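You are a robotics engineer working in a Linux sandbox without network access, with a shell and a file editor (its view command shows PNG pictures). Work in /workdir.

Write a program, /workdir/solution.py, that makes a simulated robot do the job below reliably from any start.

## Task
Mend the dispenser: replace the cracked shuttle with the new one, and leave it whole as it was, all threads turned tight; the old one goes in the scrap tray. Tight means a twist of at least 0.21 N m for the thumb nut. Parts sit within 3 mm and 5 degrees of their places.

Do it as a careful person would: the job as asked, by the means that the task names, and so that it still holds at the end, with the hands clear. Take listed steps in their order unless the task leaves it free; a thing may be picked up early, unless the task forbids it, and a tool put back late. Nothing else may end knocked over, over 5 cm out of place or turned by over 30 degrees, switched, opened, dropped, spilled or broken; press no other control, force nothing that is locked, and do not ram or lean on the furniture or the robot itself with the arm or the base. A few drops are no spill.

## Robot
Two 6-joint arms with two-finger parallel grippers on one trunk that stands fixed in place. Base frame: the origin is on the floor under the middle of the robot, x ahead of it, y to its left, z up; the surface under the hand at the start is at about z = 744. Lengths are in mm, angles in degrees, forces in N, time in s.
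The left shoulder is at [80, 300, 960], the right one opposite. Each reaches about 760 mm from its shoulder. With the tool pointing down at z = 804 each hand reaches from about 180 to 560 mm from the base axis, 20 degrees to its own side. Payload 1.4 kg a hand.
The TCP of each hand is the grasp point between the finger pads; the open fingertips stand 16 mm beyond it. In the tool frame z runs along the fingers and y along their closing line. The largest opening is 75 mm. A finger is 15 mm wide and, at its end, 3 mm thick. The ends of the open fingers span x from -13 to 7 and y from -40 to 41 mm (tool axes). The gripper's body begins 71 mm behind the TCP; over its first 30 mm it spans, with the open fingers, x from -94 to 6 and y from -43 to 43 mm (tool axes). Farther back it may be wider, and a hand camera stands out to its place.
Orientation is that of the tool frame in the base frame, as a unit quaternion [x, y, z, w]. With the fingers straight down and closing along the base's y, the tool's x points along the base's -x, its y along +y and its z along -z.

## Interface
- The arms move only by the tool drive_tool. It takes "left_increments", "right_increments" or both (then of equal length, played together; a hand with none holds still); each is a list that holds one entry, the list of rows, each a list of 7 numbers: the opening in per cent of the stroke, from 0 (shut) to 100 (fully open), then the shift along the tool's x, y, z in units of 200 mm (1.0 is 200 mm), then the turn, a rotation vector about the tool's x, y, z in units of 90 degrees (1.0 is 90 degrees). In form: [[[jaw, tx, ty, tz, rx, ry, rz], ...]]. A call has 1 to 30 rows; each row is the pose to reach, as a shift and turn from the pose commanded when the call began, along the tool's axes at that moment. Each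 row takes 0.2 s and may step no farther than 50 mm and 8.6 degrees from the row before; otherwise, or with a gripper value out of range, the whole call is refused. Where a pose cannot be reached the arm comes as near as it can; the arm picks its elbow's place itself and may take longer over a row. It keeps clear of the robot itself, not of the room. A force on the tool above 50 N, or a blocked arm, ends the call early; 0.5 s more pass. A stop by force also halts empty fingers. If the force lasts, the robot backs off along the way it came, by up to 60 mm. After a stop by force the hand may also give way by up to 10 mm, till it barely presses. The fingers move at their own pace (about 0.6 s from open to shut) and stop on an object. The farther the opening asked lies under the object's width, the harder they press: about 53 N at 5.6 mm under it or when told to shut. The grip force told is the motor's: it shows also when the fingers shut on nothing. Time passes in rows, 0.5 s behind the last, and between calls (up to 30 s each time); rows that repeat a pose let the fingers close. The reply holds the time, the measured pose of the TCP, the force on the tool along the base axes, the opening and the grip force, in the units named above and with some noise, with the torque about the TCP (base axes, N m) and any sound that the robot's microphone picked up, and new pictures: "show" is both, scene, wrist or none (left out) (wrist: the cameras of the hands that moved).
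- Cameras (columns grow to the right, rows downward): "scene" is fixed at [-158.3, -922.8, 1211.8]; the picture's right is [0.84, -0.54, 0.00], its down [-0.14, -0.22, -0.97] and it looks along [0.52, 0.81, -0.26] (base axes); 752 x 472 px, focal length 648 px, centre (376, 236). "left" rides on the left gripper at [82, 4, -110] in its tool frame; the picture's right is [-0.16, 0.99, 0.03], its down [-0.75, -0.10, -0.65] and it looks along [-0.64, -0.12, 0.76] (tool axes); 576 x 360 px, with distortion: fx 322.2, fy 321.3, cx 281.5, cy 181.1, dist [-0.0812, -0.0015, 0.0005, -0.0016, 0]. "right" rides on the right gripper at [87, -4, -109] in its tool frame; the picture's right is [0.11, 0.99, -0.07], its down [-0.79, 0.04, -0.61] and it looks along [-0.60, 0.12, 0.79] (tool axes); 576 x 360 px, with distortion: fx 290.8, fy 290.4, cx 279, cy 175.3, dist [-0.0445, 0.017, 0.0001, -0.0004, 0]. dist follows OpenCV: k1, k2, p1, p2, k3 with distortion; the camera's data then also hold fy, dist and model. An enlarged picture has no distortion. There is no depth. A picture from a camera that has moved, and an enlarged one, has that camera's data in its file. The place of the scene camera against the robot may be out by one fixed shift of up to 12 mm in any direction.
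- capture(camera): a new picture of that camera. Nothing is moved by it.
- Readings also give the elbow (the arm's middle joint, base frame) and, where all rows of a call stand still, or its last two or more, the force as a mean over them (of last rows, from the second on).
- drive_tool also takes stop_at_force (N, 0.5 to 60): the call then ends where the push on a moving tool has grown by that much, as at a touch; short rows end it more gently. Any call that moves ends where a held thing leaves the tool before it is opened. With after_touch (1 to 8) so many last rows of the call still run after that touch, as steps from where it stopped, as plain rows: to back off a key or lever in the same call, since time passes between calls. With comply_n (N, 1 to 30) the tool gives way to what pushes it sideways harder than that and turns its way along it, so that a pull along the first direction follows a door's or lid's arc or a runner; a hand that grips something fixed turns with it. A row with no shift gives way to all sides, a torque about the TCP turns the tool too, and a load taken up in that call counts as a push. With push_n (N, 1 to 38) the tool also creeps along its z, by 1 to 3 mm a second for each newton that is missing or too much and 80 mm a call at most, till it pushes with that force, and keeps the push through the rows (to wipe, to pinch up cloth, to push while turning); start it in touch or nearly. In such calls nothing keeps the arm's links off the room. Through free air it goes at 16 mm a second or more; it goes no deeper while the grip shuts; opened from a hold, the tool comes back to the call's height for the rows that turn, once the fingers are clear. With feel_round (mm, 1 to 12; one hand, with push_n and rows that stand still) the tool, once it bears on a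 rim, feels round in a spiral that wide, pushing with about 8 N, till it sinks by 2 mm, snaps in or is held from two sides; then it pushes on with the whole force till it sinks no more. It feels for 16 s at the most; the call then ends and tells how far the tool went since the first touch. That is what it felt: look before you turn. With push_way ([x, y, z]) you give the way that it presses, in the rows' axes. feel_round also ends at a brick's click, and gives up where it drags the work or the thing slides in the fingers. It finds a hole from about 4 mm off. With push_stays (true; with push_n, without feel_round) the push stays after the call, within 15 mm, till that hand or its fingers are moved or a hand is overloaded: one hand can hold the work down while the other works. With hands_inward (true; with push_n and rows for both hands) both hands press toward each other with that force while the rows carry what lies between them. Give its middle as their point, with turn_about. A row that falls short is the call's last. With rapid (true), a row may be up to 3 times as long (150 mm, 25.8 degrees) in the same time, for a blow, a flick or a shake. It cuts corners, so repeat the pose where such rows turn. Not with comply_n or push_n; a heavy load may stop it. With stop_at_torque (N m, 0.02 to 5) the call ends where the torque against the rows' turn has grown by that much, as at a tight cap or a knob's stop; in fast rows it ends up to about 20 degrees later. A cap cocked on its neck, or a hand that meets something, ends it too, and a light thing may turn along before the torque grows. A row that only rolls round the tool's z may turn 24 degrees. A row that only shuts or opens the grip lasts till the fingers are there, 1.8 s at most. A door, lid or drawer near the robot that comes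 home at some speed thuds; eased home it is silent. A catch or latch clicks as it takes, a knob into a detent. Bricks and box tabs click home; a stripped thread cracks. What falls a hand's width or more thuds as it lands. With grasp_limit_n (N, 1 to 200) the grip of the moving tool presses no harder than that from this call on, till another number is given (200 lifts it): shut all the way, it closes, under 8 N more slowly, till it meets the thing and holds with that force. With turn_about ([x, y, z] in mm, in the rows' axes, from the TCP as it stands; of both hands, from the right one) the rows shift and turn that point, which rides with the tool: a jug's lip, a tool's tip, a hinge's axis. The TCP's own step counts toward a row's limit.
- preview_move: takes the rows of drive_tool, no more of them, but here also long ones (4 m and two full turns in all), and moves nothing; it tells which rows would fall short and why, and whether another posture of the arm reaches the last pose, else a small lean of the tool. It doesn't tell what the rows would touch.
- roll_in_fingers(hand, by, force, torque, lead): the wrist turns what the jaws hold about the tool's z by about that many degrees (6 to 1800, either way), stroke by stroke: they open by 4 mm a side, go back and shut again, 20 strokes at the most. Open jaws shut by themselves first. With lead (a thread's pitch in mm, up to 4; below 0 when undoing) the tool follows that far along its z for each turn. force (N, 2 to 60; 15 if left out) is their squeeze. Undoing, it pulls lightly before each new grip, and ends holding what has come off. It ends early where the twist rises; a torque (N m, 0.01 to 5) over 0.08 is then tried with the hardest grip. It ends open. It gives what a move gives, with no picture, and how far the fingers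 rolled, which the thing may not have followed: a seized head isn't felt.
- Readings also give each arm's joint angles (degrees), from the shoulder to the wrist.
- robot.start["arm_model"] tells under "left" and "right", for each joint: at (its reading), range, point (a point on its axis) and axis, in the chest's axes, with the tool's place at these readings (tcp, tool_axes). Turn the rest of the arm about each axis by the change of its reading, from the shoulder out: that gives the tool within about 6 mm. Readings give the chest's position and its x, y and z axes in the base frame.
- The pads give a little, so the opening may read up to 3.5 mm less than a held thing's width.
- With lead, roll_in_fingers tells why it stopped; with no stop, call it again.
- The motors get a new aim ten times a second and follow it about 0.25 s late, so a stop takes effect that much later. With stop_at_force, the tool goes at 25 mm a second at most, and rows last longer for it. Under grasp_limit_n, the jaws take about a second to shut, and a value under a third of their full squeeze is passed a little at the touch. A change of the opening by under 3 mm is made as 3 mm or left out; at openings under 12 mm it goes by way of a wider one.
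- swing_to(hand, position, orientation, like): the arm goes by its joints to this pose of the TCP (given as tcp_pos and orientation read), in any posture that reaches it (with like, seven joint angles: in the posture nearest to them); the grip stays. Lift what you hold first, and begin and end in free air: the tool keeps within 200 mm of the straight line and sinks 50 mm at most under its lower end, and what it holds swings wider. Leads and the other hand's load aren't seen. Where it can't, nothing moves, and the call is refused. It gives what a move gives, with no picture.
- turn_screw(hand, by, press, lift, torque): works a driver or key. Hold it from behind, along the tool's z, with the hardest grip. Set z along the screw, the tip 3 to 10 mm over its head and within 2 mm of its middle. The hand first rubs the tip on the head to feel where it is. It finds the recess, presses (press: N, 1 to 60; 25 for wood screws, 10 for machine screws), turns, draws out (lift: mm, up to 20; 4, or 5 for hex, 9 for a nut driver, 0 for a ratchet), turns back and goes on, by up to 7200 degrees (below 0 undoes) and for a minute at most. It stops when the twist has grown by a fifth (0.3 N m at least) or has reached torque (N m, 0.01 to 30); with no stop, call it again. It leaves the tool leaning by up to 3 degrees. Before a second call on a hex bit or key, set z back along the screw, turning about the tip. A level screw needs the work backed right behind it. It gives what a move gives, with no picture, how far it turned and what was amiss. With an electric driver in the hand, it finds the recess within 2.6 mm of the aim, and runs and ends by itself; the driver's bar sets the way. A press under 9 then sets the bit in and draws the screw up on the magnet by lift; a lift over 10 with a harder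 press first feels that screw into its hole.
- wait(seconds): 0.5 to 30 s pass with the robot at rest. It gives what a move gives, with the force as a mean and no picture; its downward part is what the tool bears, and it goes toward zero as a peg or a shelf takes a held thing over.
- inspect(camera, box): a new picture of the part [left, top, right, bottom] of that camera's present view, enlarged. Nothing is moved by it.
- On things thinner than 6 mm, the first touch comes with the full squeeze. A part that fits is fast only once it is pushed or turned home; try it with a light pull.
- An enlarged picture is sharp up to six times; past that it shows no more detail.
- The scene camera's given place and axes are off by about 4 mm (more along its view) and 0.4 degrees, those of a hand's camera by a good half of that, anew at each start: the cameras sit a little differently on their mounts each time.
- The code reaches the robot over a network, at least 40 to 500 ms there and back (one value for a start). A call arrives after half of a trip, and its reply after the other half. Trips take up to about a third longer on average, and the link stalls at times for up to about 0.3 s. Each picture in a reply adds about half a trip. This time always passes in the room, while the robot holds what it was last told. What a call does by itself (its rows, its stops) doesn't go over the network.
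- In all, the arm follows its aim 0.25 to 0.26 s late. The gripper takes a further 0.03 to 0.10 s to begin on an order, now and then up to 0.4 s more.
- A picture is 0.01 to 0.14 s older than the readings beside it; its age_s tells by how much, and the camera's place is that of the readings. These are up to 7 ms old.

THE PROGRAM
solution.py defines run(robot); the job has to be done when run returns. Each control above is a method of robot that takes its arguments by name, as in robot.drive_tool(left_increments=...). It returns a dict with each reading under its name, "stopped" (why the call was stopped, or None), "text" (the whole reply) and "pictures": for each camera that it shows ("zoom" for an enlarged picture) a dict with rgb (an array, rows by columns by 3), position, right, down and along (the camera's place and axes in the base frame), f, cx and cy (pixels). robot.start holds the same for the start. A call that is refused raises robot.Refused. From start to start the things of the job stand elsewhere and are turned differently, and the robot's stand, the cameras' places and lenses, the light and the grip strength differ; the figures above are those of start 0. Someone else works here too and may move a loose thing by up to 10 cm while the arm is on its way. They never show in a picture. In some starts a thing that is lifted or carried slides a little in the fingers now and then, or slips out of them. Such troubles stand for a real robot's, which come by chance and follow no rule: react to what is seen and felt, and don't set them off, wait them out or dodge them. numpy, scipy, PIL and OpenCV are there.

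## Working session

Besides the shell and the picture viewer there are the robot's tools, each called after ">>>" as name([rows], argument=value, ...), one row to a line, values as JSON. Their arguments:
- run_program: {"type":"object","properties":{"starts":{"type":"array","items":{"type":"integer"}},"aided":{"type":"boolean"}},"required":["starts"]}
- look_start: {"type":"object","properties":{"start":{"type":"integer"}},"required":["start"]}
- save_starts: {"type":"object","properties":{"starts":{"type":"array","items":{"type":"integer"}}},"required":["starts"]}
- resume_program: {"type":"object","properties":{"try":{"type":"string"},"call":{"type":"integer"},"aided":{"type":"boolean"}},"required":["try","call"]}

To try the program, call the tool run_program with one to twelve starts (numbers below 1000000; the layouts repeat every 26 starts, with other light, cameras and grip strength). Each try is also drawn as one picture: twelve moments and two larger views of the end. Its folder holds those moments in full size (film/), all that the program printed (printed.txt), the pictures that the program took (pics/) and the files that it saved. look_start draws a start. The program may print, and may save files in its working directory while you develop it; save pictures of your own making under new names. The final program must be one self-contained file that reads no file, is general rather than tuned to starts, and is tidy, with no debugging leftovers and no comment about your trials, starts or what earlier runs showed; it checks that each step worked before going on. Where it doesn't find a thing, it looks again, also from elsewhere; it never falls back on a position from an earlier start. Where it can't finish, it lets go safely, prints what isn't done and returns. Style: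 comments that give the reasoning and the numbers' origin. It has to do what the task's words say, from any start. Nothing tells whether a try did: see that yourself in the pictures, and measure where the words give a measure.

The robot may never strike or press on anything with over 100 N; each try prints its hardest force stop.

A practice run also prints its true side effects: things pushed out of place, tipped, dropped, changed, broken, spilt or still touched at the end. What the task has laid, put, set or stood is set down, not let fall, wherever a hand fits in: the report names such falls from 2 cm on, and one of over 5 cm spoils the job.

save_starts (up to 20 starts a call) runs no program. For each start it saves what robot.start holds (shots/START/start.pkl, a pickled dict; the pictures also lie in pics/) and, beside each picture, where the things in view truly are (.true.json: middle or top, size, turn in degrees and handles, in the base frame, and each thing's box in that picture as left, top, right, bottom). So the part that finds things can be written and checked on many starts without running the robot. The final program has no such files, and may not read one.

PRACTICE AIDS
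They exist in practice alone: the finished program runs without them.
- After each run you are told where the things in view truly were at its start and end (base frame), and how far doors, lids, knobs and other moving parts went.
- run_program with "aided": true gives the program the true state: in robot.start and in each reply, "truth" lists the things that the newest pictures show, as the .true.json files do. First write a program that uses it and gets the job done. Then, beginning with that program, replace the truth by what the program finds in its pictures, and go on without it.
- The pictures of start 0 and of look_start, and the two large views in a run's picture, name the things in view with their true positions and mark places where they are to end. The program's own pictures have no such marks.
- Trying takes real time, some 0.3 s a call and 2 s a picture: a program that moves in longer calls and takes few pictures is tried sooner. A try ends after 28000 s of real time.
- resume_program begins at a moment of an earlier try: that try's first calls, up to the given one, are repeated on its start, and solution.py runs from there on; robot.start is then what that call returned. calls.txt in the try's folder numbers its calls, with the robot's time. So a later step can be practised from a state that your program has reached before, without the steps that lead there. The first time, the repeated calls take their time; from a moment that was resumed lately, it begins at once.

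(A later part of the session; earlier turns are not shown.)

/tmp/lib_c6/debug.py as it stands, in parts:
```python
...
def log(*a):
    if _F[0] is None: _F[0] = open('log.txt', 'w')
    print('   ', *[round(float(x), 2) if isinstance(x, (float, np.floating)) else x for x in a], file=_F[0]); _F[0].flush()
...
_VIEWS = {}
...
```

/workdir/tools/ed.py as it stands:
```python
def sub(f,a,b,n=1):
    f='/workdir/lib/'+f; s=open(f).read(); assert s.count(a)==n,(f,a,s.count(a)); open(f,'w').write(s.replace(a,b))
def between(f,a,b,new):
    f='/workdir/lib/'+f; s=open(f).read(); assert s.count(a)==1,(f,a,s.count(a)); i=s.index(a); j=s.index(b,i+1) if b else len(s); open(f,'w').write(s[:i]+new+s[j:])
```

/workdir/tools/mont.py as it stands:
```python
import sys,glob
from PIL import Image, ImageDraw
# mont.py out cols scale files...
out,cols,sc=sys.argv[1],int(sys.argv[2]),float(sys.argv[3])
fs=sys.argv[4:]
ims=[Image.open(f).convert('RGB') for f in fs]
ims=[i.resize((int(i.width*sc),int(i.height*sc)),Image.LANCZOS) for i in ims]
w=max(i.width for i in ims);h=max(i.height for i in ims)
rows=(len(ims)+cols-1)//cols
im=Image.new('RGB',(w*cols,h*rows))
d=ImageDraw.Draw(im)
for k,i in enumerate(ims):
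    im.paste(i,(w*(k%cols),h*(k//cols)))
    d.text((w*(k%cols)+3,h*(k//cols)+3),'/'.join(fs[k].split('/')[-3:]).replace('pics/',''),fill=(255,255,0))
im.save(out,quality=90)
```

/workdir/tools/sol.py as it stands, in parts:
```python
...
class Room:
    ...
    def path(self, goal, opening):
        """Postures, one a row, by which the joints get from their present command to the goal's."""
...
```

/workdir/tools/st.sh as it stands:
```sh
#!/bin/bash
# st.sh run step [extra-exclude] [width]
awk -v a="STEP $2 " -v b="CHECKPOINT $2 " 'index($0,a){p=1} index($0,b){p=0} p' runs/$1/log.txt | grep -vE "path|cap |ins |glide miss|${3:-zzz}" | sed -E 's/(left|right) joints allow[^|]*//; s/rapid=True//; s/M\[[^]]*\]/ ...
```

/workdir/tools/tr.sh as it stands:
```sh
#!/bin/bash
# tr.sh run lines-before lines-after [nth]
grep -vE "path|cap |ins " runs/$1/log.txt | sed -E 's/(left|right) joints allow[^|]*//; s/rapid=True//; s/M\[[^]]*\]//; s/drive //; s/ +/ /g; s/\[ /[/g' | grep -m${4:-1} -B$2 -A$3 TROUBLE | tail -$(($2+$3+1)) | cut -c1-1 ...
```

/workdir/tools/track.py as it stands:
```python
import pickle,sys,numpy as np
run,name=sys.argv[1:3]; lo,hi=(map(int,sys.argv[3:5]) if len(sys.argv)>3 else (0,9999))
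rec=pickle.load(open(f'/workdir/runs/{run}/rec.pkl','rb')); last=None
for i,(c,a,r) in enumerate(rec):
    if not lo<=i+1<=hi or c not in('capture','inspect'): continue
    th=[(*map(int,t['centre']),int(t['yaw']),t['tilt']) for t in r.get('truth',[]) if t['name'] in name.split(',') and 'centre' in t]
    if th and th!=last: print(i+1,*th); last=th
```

```bash
cd /workdir; free -m; cat /sys/fs/cgroup/memory.max /sys/fs/cgroup/memory.events 2>/dev/null; for s in 116 120 125 126; do ls runs/023_start$s | grep -v '^o0' | tr '\n' ' '; tail -2 runs/023_start$s/printed.txt; tail -2 runs/023_start$s/log.txt | cut -c1-150; stat -c %y runs/023_start$s/log.txt; done; dmesg 2>/dev/null | tail -5
```

```text
               total        used        free      shared  buff/cache   available
Mem:            3983         336        2983          13         892        3646
Swap:              0           0           0
calls.txt ck_0.pkl ck_1.pkl ck_2.pkl ck_3.pkl film film.png log.txt pics printed.txt solution.py Trouble in fitting the new shuttle: the left arm stopped: it fell short.
      glide miss [-0.09  0.44  1.97  0.15 -0.13  0.04]
    #278 cap right
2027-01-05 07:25:10.045675628 +0000
calls.txt ck_0.pkl ck_1.pkl ck_2.pkl ck_3.pkl film film.png log.txt pics printed.txt solution.py Trouble in fitting the new shuttle: the new shuttle sticks 78 mm from home.
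    #270 drive L 1r rapid=True t532.0 p[505.5,229.9,818.9] F[0.2,0.48,0.89] M[0.16,0.07,-0.09] w51.5 g54.2 
    #271 cap left
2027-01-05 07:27:41.709682025 +0000
calls.txt ck_0.pkl ck_1.pkl ck_2.pkl ck_3.pkl film film.png log.txt pics printed.txt solution.py Trouble in fitting the new shuttle: the new shuttle doesn't go into the channel.
    refine hopper 0.84 [ 0.79  0.02 -0.2   0.01 -0.54 -0.  ]
    GAP True 0.21
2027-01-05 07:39:59.097713127 +0000
calls.txt ck_0.pkl ck_1.pkl ck_2.pkl ck_3.pkl ck_4.pkl film film.png log.txt pics printed.txt solution.py Trouble in taking off the second nut: the left arm stopped: stopped in row 2 (left hand): the held thing left the tool; the commanded pose is now the measured one.
Trouble in fitting the new shuttle: the new shuttle lies otherwise than it seemed.
    #310 drive L 16r rapid=True t632.8 p[525.1,194.8,919.6] F[-11.3,0.5,-0.5] M[-0.09,0.11,0.09] w23.0 g57.1 
      twist 0.15
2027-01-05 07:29:27.973686507 +0000
```

```bash
cd /workdir && python3 - <<'E'
import sys; sys.path.insert(0,'tools')
from ed import *
between('debug.py','def keep_view','def overlay','''import sys as _sys
def _packed(v): return v if isinstance(v, dict) else {a: (cv2.imencode('.png', b)[1] if a in ('rgb', 'clear') else b) for a, b in v.__dict__.items() if a not in ('tone', 'edges')}
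def keep_view(view):
    for n in _VIEWS:
        if _sys.getrefcount(_VIEWS[n]) <= 2: _VIEWS[n] = _packed(_VIEWS[n])
    _VIEWS[_N[0]] = view
def dump():
    import resource; log('RSS', resource.getrusage(resource.RUSAGE_SELF).ru_maxrss // 1024, 'cpu', time.process_time())
    pickle.dump(_REC, open('rec.pkl', 'wb'))
    pickle.dump({n: _packed(v) for n, v in _VIEWS.items()}, open('views.pkl', 'wb'))
''')
E
tools/st.sh 023_start127 4 "LIFT|look|votes|hopper" | grep -vE "^ #.* [LR] " | head -36;  tools/st.sh 023_start125 4 "LIFT|look|votes|hopper" | grep -vE "^ #.* [LR] " | sed -n 12,32p; ls runs/023_start127/o*joint* | head -3; ls runs/023_start125/o*joint* runs/023_start120/o*joint* | head -4
```

```text
 STEP 4 fitting the new shuttle
 EXCHANGE 0.45 right 1 66 0
 PLAN 0.48 right tilt 12.0 [0. 2.35 21.41] (array([442. , 24. , 744.4]), -134.81811376542797)
 note new shuttle 1.0 (array([412.54, -17.38, 742.71]), 107.69736994699461)
 refine new shuttle 0.93 [-0.26 -0.78 -0.54 0.8 -0.28 0.02]
 refine new shuttle 0.95 [-0.21 -0.91 -0.17 -0.44 -0.21 -0.06]
 PLAN 0.61 left tilt 45.0 [-0. -55.34 23.2 ] None
 note new shuttle 0.92 (array([445.08, 20.5 , 745.34]), -134.83453177246383)
 refine new shuttle 0.81 [-0.48 -1.59 0.81 0.49 -0.15 0.09]
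 refine new shuttle 0.89 [-0.22 1.75 0.03 -0.02 -0.27 0.32]
 TROUBLE fitting the new shuttle the left arm stopped: stopped in row 6 (left hand): the held thing left the tool; the commanded p
 EXCHANGE 0.45 right 1 66 0
 note new shuttle 0.77 (array([420.96, 3.49, 754.29]), -97.28711747412817)
 PLAN 0.61 left tilt 45.0 [-0. -55.34 23.2 ] None
 note new shuttle 0.66 (array([427.17, -1.73, 742.12]), -95.54737778457924)
 refine new shuttle 0.68 [-0.05 -2.98 5.49 0.43 -0.46 -1.14]
 refine new shuttle 0.91 [0. 0.81 0.56 -0.09 -0.25 0.01]
 refine new shuttle 0.83 [-0.9 -2.18 9.04 0.54 -0.05 0.59]
 GAP True 0.58
 refine new shuttle 0.77 [-0.02 -0.35 0.95 -0.21 0.62 0.08]
 JOINT [0.24 0.28 0.06 0.15 0.28 -0.19]
 NOSE [0.48 -4.23 0.53]
 ENTER 0 2 -0.02
 ENTER 0 2 2.14
 ENTER 0 2 2.15
 GAP True 0.95
 refine new shuttle 0.79 [-0.28 0.14 -0.04 -0.11 0.19 0.17]
 JOINT [-0.34 -0.14 -0.12 0.19 -0.15 0.16]
 NOSE [-2.19 -4.04 0.91]
 ENTER -0.8 2.5 0.37
 ENTER -0.8 2.5 0.44
 GAP True 0.84
 refine new shuttle 0.86 [-0.69 0.8 -0.21 -0.43 -1.43 0.45]
 JOINT [0.86 1.19 0.51 0.74 0.22 -0.3 ]
 NOSE [0.56 -4.05 1.78]
 ENTER 0.8 2.5 2.07
 GAP True 0.67
 refine new shuttle 0.93 [0.61 -1.65 1.61 -0.62 0.11 -0.27]
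 JOINT [-0.35 0.13 0.18 0.07 -0.28 0.11]
 NOSE [0.51 -4.45 1.23]
 ENTER 0 2 1.14
 ENTER 0 2 1.16
 GAP True 0.72
 refine new shuttle 0.75 [0.37 -0.32 0.09 -0.18 0.09 -0.29]
 JOINT [-0.22 0.13 0.02 0.29 -0.19 0.17]
 NOSE [0.33 -3.84 2.36]
 ENTER -0.8 2.5 0.66
 ENTER -0.8 2.5 0.76
 GAP True 0.83
 refine new shuttle 0.76 [0.3 0.66 -0.51 0.14 0.14 -0.17]
 JOINT [-0.23 -0.13 0.5 -0.08 -0.35 0.11]
 NOSE [0.72 -4.32 1.45]
 ENTER 0.8 2.5 0.67
 ENTER 0.8 2.5 0.69
 GAP True 0.88
 refine new shuttle 0.76 [0.36 -1.01 0.33 -0.36 0.21 -0.28]
 JOINT [-0.26 0.35 -0.19 0.45 0.09 0.17]
runs/023_start127/o0239_joint.jpg
runs/023_start127/o0249_joint.jpg
runs/023_start127/o0259_joint.jpg
runs/023_start120/o0221_joint.jpg
runs/023_start125/o0233_joint.jpg
runs/023_start125/o0242_joint.jpg
runs/023_start125/o0253_joint.jpg
```

```bash
cd /workdir && python3 tools/mont.py /tmp/v.png 2 0.62 runs/023_start127/o0239_{joint,new}.jpg runs/023_start125/o0233_{joint,new}.jpg runs/023_start120/o0221_{joint,new}.jpg; for r in runs/023_*; do echo -n "${r: -3}: "; grep -E "ENTER|NOSE" $r/log.txt | head -24| sed -E 's/\[ */[/' | awk '/NOSE/{printf "| %.1f,%.1f ", substr($2,2), $4} /ENTER/{printf "%.0f ", $4}'; echo; done
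```

```text
108: | 0.5,1.7 9 18 
111: | -0.3,1.9 1 1 | -1.7,3.0 -0 -0 | 0.4,2.6 1 1 | -1.4,3.2 9 19 
116: 
118: | 0.5,1.9 10 21 
120: | 0.3,0.8 10 13 
121: | 0.2,1.6 0 -0 | -0.3,1.2 10 20 
122: | -0.1,2.9 10 19 
123: | -0.4,3.1 1 1 | -1.2,1.4 2 2 | -0.4,2.0 3 3 | 1.3,3.4 2 2 | -3.0,2.6 2 3 | 2.6,0.3 9 18 
125: | 0.5,1.2 1 1 | 0.3,2.4 1 1 | 0.7,1.4 1 1 | 0.9,3.4 1 1 | -2.8,2.5 1 1 | 1.8,0.8 1 1 | -0.8,1.5 1 1 | 0.0,2.5 1 1 
126: | 0.7,2.8 -0 -0 | -0.5,1.8 9 18 
127: | 0.5,0.5 -0 2 2 | -2.2,0.9 0 0 | 0.6,1.8 2 4 4 | 0.7,3.0 6 6 | -0.8,1.2 2 2 | 1.6,1.3 3 3 | -0.8,0.4 1 1 | -0.4,0.7 
128: 
```

View /tmp/v.png

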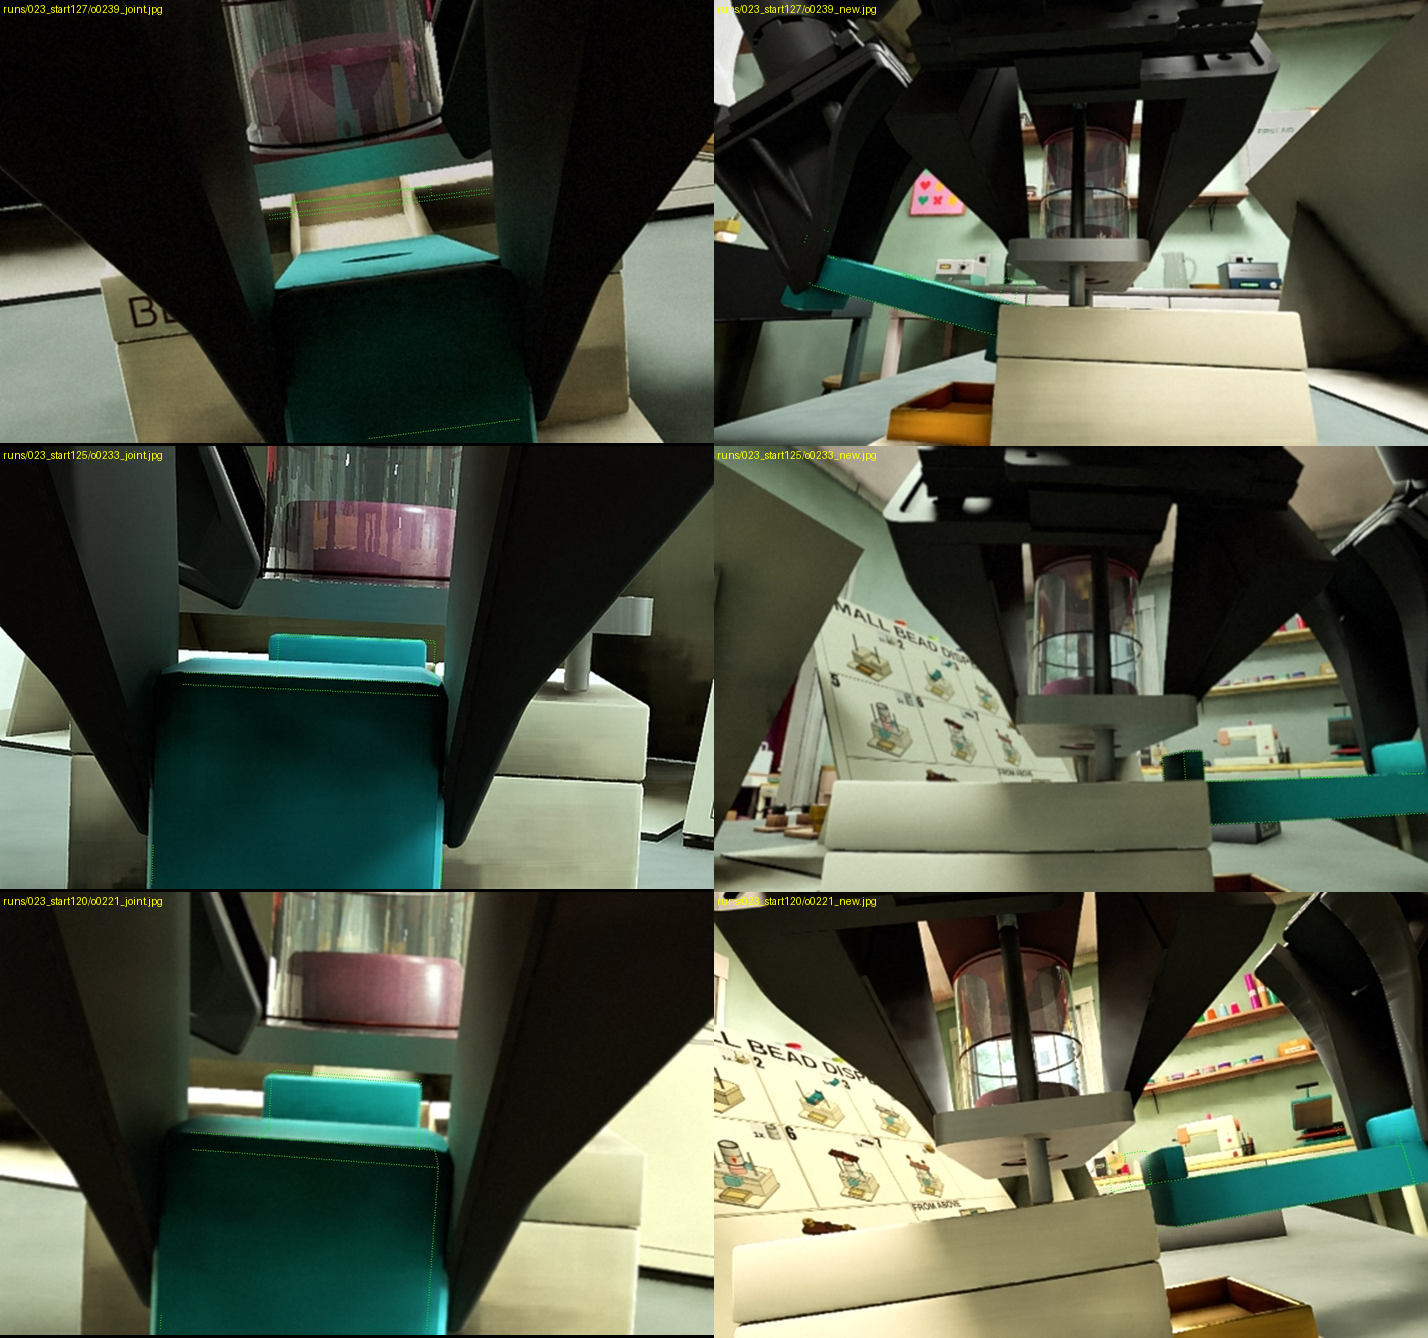

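```bash
cd /workdir && tools/tr.sh 023_start127 3 1; echo; tools/tr.sh 023_start128 7 16; python3 tools/track.py 023_start128 "cracked shuttle" 120 200; for r in runs/0{15,16,17,18,19,20,21,22,23}_*; do grep -h "left the tool" $r/printed.txt 2>/dev/null | cut -c1-50 | sed "s/^/${r: -12} /"; done
```

```text
 refine new shuttle 0.89 [-0.22 1.75 0.03 -0.02 -0.27 0.32]
 #190 L 21r t473.6 p[447.0,40.8,957.5] F[0.2,0.5,-3.2] w0.0 g42.8 stopped in row 6 (left hand): the held thing left the tool; the commanded 
 #191 swing L like=[32.3, 6.1, 0.0, 125.6, -14.9, 83.6, -7.8] t474.6 p[447.2,41.1,957.3] F[0.3,0.3,0.2] w0.0 g43.2 
 TROUBLE fitting the new shuttle the left arm stopped: stopped in row 6 (left hand): the held thing left the tool; the commanded pose is now
 #192 L 2r t476.4 p[447.3,41.3,957.3] F[0.0,0.4,-0.5] w40.0 g0.1 

 #180 R 2r t453.5 p[482.4,88.6,824.7] F[1.0,0.7,-0.6] w65.2 g0.0 
 #181 R 4r t455.2 p[449.1,56.5,840.6] F[3.4,3.4,-2.1] w65.2 g0.1 
 #182 R 21r t460.4 p[259.6,-386.3,1016.4] F[1.8,1.0,-1.4] w65.2 g0.1 
 PLAN 0.82 left tilt 47.12 [-3.71 -54.95 25.77] None
 #183 L 1r t463.9 p[399.1,225.1,802.9] F[0.9,-2.1,-2.0] w30.8 g59.4 
 #184 L 20r t467.4 p[345.3,150.3,827.6] F[-0.1,1.0,-0.3] w0.0 g46.1 heard: thud, thud | stopped in row 8 (left hand): the held thing left th
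 #185 swing L like=[20.5, 2.6, 0.0, 150.0, -13.2, 71.6, -16.9] t468.5 p[345.1,150.1,827.6] F[0.5,0.0,-0.3] w0.0 g45.9 
 TROUBLE scrapping the cracked shuttle the left arm stopped: stopped in row 8 (left hand): the held thing left the tool; the commanded pose 
 #186 L 2r t470.2 p[345.2,150.3,827.6] F[0.4,0.6,0.0] w40.0 g0.0 
 #187 L 7r t472.4 p[382.0,201.9,950.3] F[-5.0,3.1,-2.4] w75.0 g0.1 
 #189 L 5r t474.9 p[306.7,168.5,951.5] F[1.1,-0.8,2.2] w75.0 g0.1 
 #191 L 5r t477.5 p[288.4,84.2,950.0] F[-2.4,4.0,-2.5] w75.0 g0.0 
 note cracked shuttle 0.0 None
 #193 L 13r t481.6 p[254.4,391.8,1019.3] F[3.7,0.7,3.1] w75.0 g0.0 
 #194 R 24r t487.4 p[236.9,116.3,926.9] F[-3.3,-8.1,-2.9] w75.0 g0.0 
 #196 R 5r t489.9 p[295.0,12.2,923.2] F[0.9,2.0,1.2] w75.0 g0.0 
 #198 R 5r t492.5 p[415.9,-1.6,926.1] F[1.0,1.3,0.5] w75.0 g0.1 
 note cracked shuttle 0.51 (array([865.75, -63.26, 727.36]), 72.33760256847363)
 #200 L 7r t495.8 p[303.8,232.3,1022.7] F[-3.5,1.1,-2.8] w75.0 g0.0 
 note cracked shuttle 0.46 (array([816.08, -53.46, 728.84]), 11.440362092853468)
 #202 L 7r t498.8 p[252.5,390.2,1018.9] F[3.1,0.6,2.4] w75.0 g0.1 
 #203 R 11r t501.9 p[528.1,-1.2,894.0] F[-4.9,-3.7,-1.3] w75.0 g0.1 
 #205 R 5r t504.5 p[609.4,-113.7,867.2] F[-6.4,-2.0,-0.6] w75.0 g0.0 
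 #207 R 2r t506.6 p[633.5,-157.0,866.6] F[-14.5,-1.9,-0.8] w74.8 g0.0 
124 (521, 108, 796, -134, 0)
139 (522, 108, 796, -135, 0)
143 (505, 125, 796, -135, 0)
160 (504, 125, 796, -135, 0)
178 (442, 183, 793, -135, 1)
188 (286, 593, 7, 18, 0)
020_start110 Trouble in putting back the first nut: the left ar
020_start112 Trouble in taking off the first nut: the left arm 
022_start122 Trouble in taking off the first nut: the left arm 
023_start126 Trouble in taking off the second nut: the left arm
023_start127 Trouble in fitting the new shuttle: the left arm s
023_start128 Trouble in scrapping the cracked shuttle: the leftsed: -e expression #1, char 10: unknown option to 's'
sed: -e expression #1, char 9: unknown option to 's'
sed: -e expression #1, char 9: unknown option to 's'
sed: -e expression #1, char 9: unknown option to 's'
sed: -e expression #1, char 10: unknown option to 's'
sed: -e expression #1, char 10: unknown option to 's'
sed: -e expression #1, char 10: unknown option to 's'
sed: -e expression #1, char 10: unknown option to 's'
sed: -e expression #1, char 10: unknown option to 's'
sed: -e expression #1, char 10: unknown option to 's'
sed: -e expression #1, char 10: unknown option to 's'
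sed: -e expression #1, char 10: unknown option to 's'
sed: -e expression #1, char 9: unknown option to 's'
sed: -e expression #1, char 9: unknown option to 's'
sed: -e expression #1, char 9: unknown option to 's'
sed: -e expression #1, char 9: unknown option to 's'
sed: -e expression #1, char 9: unknown option to 's'
sed: -e expression #1, char 9: unknown option to 's'
sed: -e expression #1, char 9: unknown option to 's'
sed: -e expression #1, char 10: unknown option to 's'
sed: -e expression #1, char 10: unknown option to 's'
sed: -e expression #1, char 9: unknown option to 's'
sed: -e expression #1, char 10: unknown option to 's'
sed: -e expression #1, char 10: unknown option to 's'
sed: -e expression #1, char 10: unknown option to 's'
sed: -e expression #1, char 9: unknown option to 's'
sed: -e expression #1, char 10: unknown option to 's'
sed: -e expression #1, char 10: unknown option to 's'
sed: -e expression #1, char 9: unknown option to 's'
sed: -e expression #1, char 9: unknown option to 's'
sed: -e expression #1, char 9: unknown option to 's'
sed: -e expression #1, char 9: unknown option to 's'
sed: -e expression #1, char 9: unknown option to 's'
sed: -e expression #1, char 10: unknown option to 's'
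```

View /workdir/runs/023_start128/film.png

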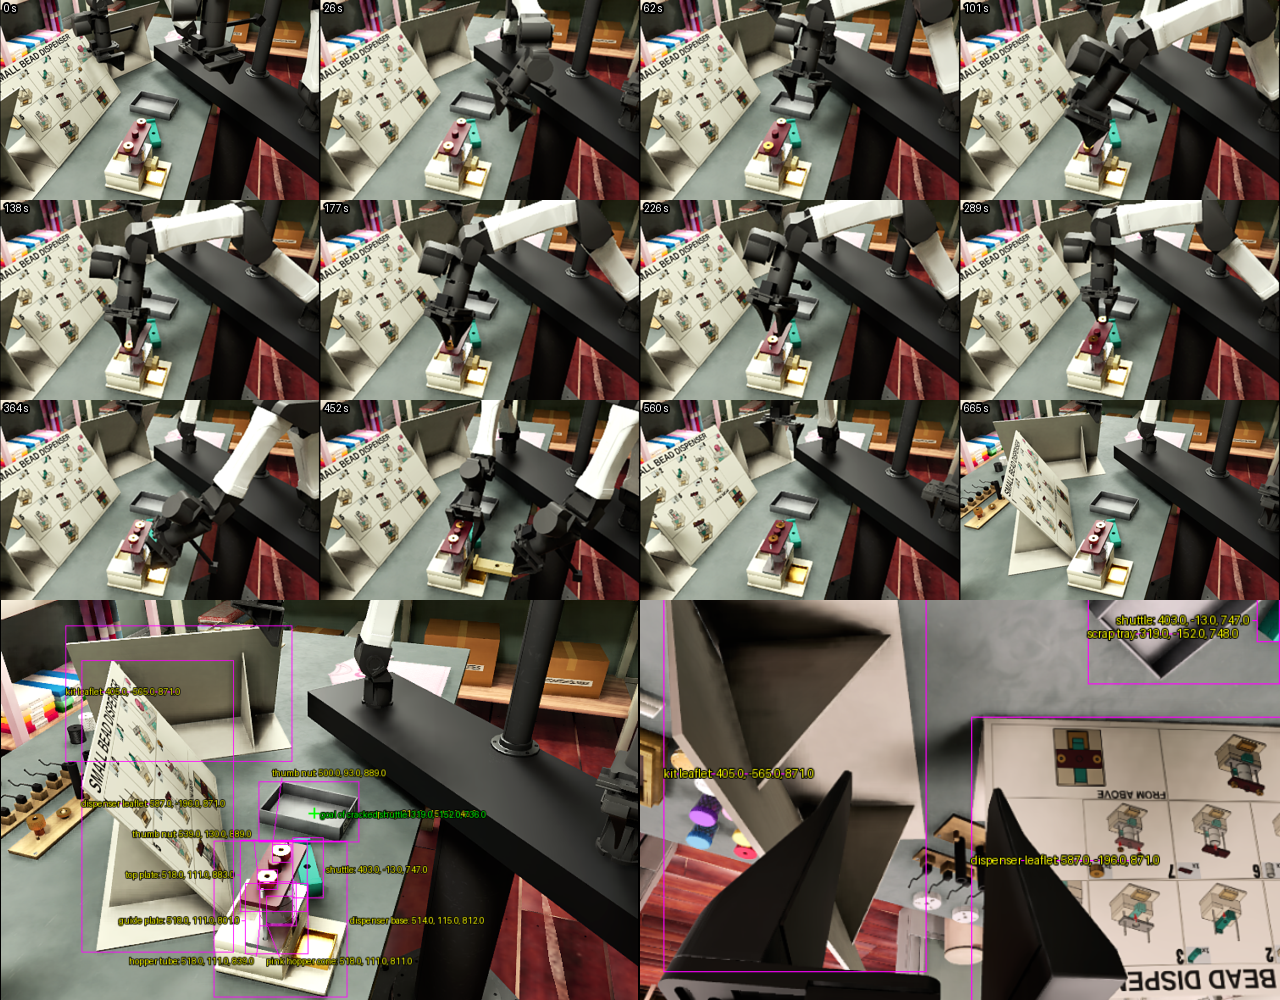

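```bash
cd /workdir && for s in 121 122 123; do echo == $s; grep -m2 "^ *tray" runs/023_start$s/log.txt | sed -E 's/ +/ /g'; tools/st.sh 023_start$s 3 "LIFT|look|votes|hopper|SLIDE|GAP" | grep -vE "^ #.* [LR] " | sed '/TROUBLE/q' | tail -n +4; done; python3 tools/mont.py /tmp/v.png 3 0.42 $(for s in 121 122 123; do ls runs/023_start$s/o*_cra.jpg | sed -n 3,4p; ls runs/023_start$s/o*_scr.jpg | head -1; done)
```

```text
== 121
 tray 0.71 [54. 78.] 0.87 [54.61 79.1 28.17] [ 635.42 -151.99 732.12] -51.33
 tray 0.63 [54. 92.] 0.73 [54.68 90.1 28.43] [ 640.64 -152. 732.12] -51.3
 refine cracked shuttle 0.79 [-0.92 1.34 0.14 -0.29 -0. -0.36]
 refine cracked shuttle 0.85 [-1.14 -2.26 1.78 0.22 0.89 0.45]
 PLAN 0.48 left tilt 47.29 [-0.97 -60.29 21.17] (array([276. , 122. , 732.12]), 176.42139419880323)
 PLAN 0.77 right tilt 37.0 [-0. 9.54 20.99] None
 note cracked shuttle 0.89 (array([279.41, 120.59, 736.26]), 176.53276855530262)
 refine cracked shuttle 0.78 [-0.74 1.37 0.43 -0.47 -0.33 -0.24]
 refine cracked shuttle 0.69 [0.1 0.85 -0.02 0.02 -0.11 0.07]
 refine cracked shuttle 0.85 [-0.33 -0.83 -0.16 -0.16 0.08 -0.06]
 refine scrap tray 0.8 [-0.82 2.07 -0.76 -0.06 -0.5 -0.14]
 TROUBLE scrapping the cracked shuttle the cracked shuttle meets something on its way down
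== 122
 tray 0.41 [52. 82.] 0.88 [52.18 78.46 30.35] [517.03 -89.37 740.17] 52.99
 tray 0.77 [52. 78.] 0.86 [50.83 79.09 30.9 ] [515.49 -92.47 740.17] 52.95
 refine cracked shuttle 0.78 [-0.31 1.3 0.18 -0.24 -0. -0.11]
 refine cracked shuttle 0.94 [1.2 -0.66 0.26 0.58 0.39 -0.41]
 PLAN 0.86 left tilt 47.85 [0.32 -56.57 20.37] None
 refine cracked shuttle 0.86 [0.2 -1.21 4.03 3.6 0.15 -0.13]
 refine scrap tray 0.76 [2.98 -1.41 8.54 -0.01 -0.09 1.45]
 TROUBLE scrapping the cracked shuttle the cracked shuttle meets something on its way down
== 123
 tray 0.71 [54. 86.] 0.89 [54.76 83.69 26.48] [ 545.29 -243.19 741.62] -88.57
 tray 0.72 [54. 82.] 0.77 [54.2 83.01 27.59] [ 539.92 -247.14 741.62] 91.19
 refine cracked shuttle 0.89 [0.28 -4.15 0.4 -0.38 -0. 0.1 ]
 refine cracked shuttle 0.94 [0.85 3.66 -2.36 -0.02 -1.21 -0.19]
 PLAN 0.93 right tilt 45.25 [0.04 -62.11 24.19] None
 refine cracked shuttle 0.84 [-0.02 -0.8 0.66 -1.73 -0.33 0.24]
 refine scrap tray 0.82 [-2.05 1. -0.5 0.53 0.39 -0.27]
 refine scrap tray 0.85 [1.17 -1.59 0.11 -0.24 -0.29 0.22]
 refine cracked shuttle 0.71 [-0.07 -7.71 5.41 -7.65 4.33 1.78]
 TROUBLE scrapping the cracked shuttle the cracked shuttle isn't seen lying flat in the scrap tray
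```

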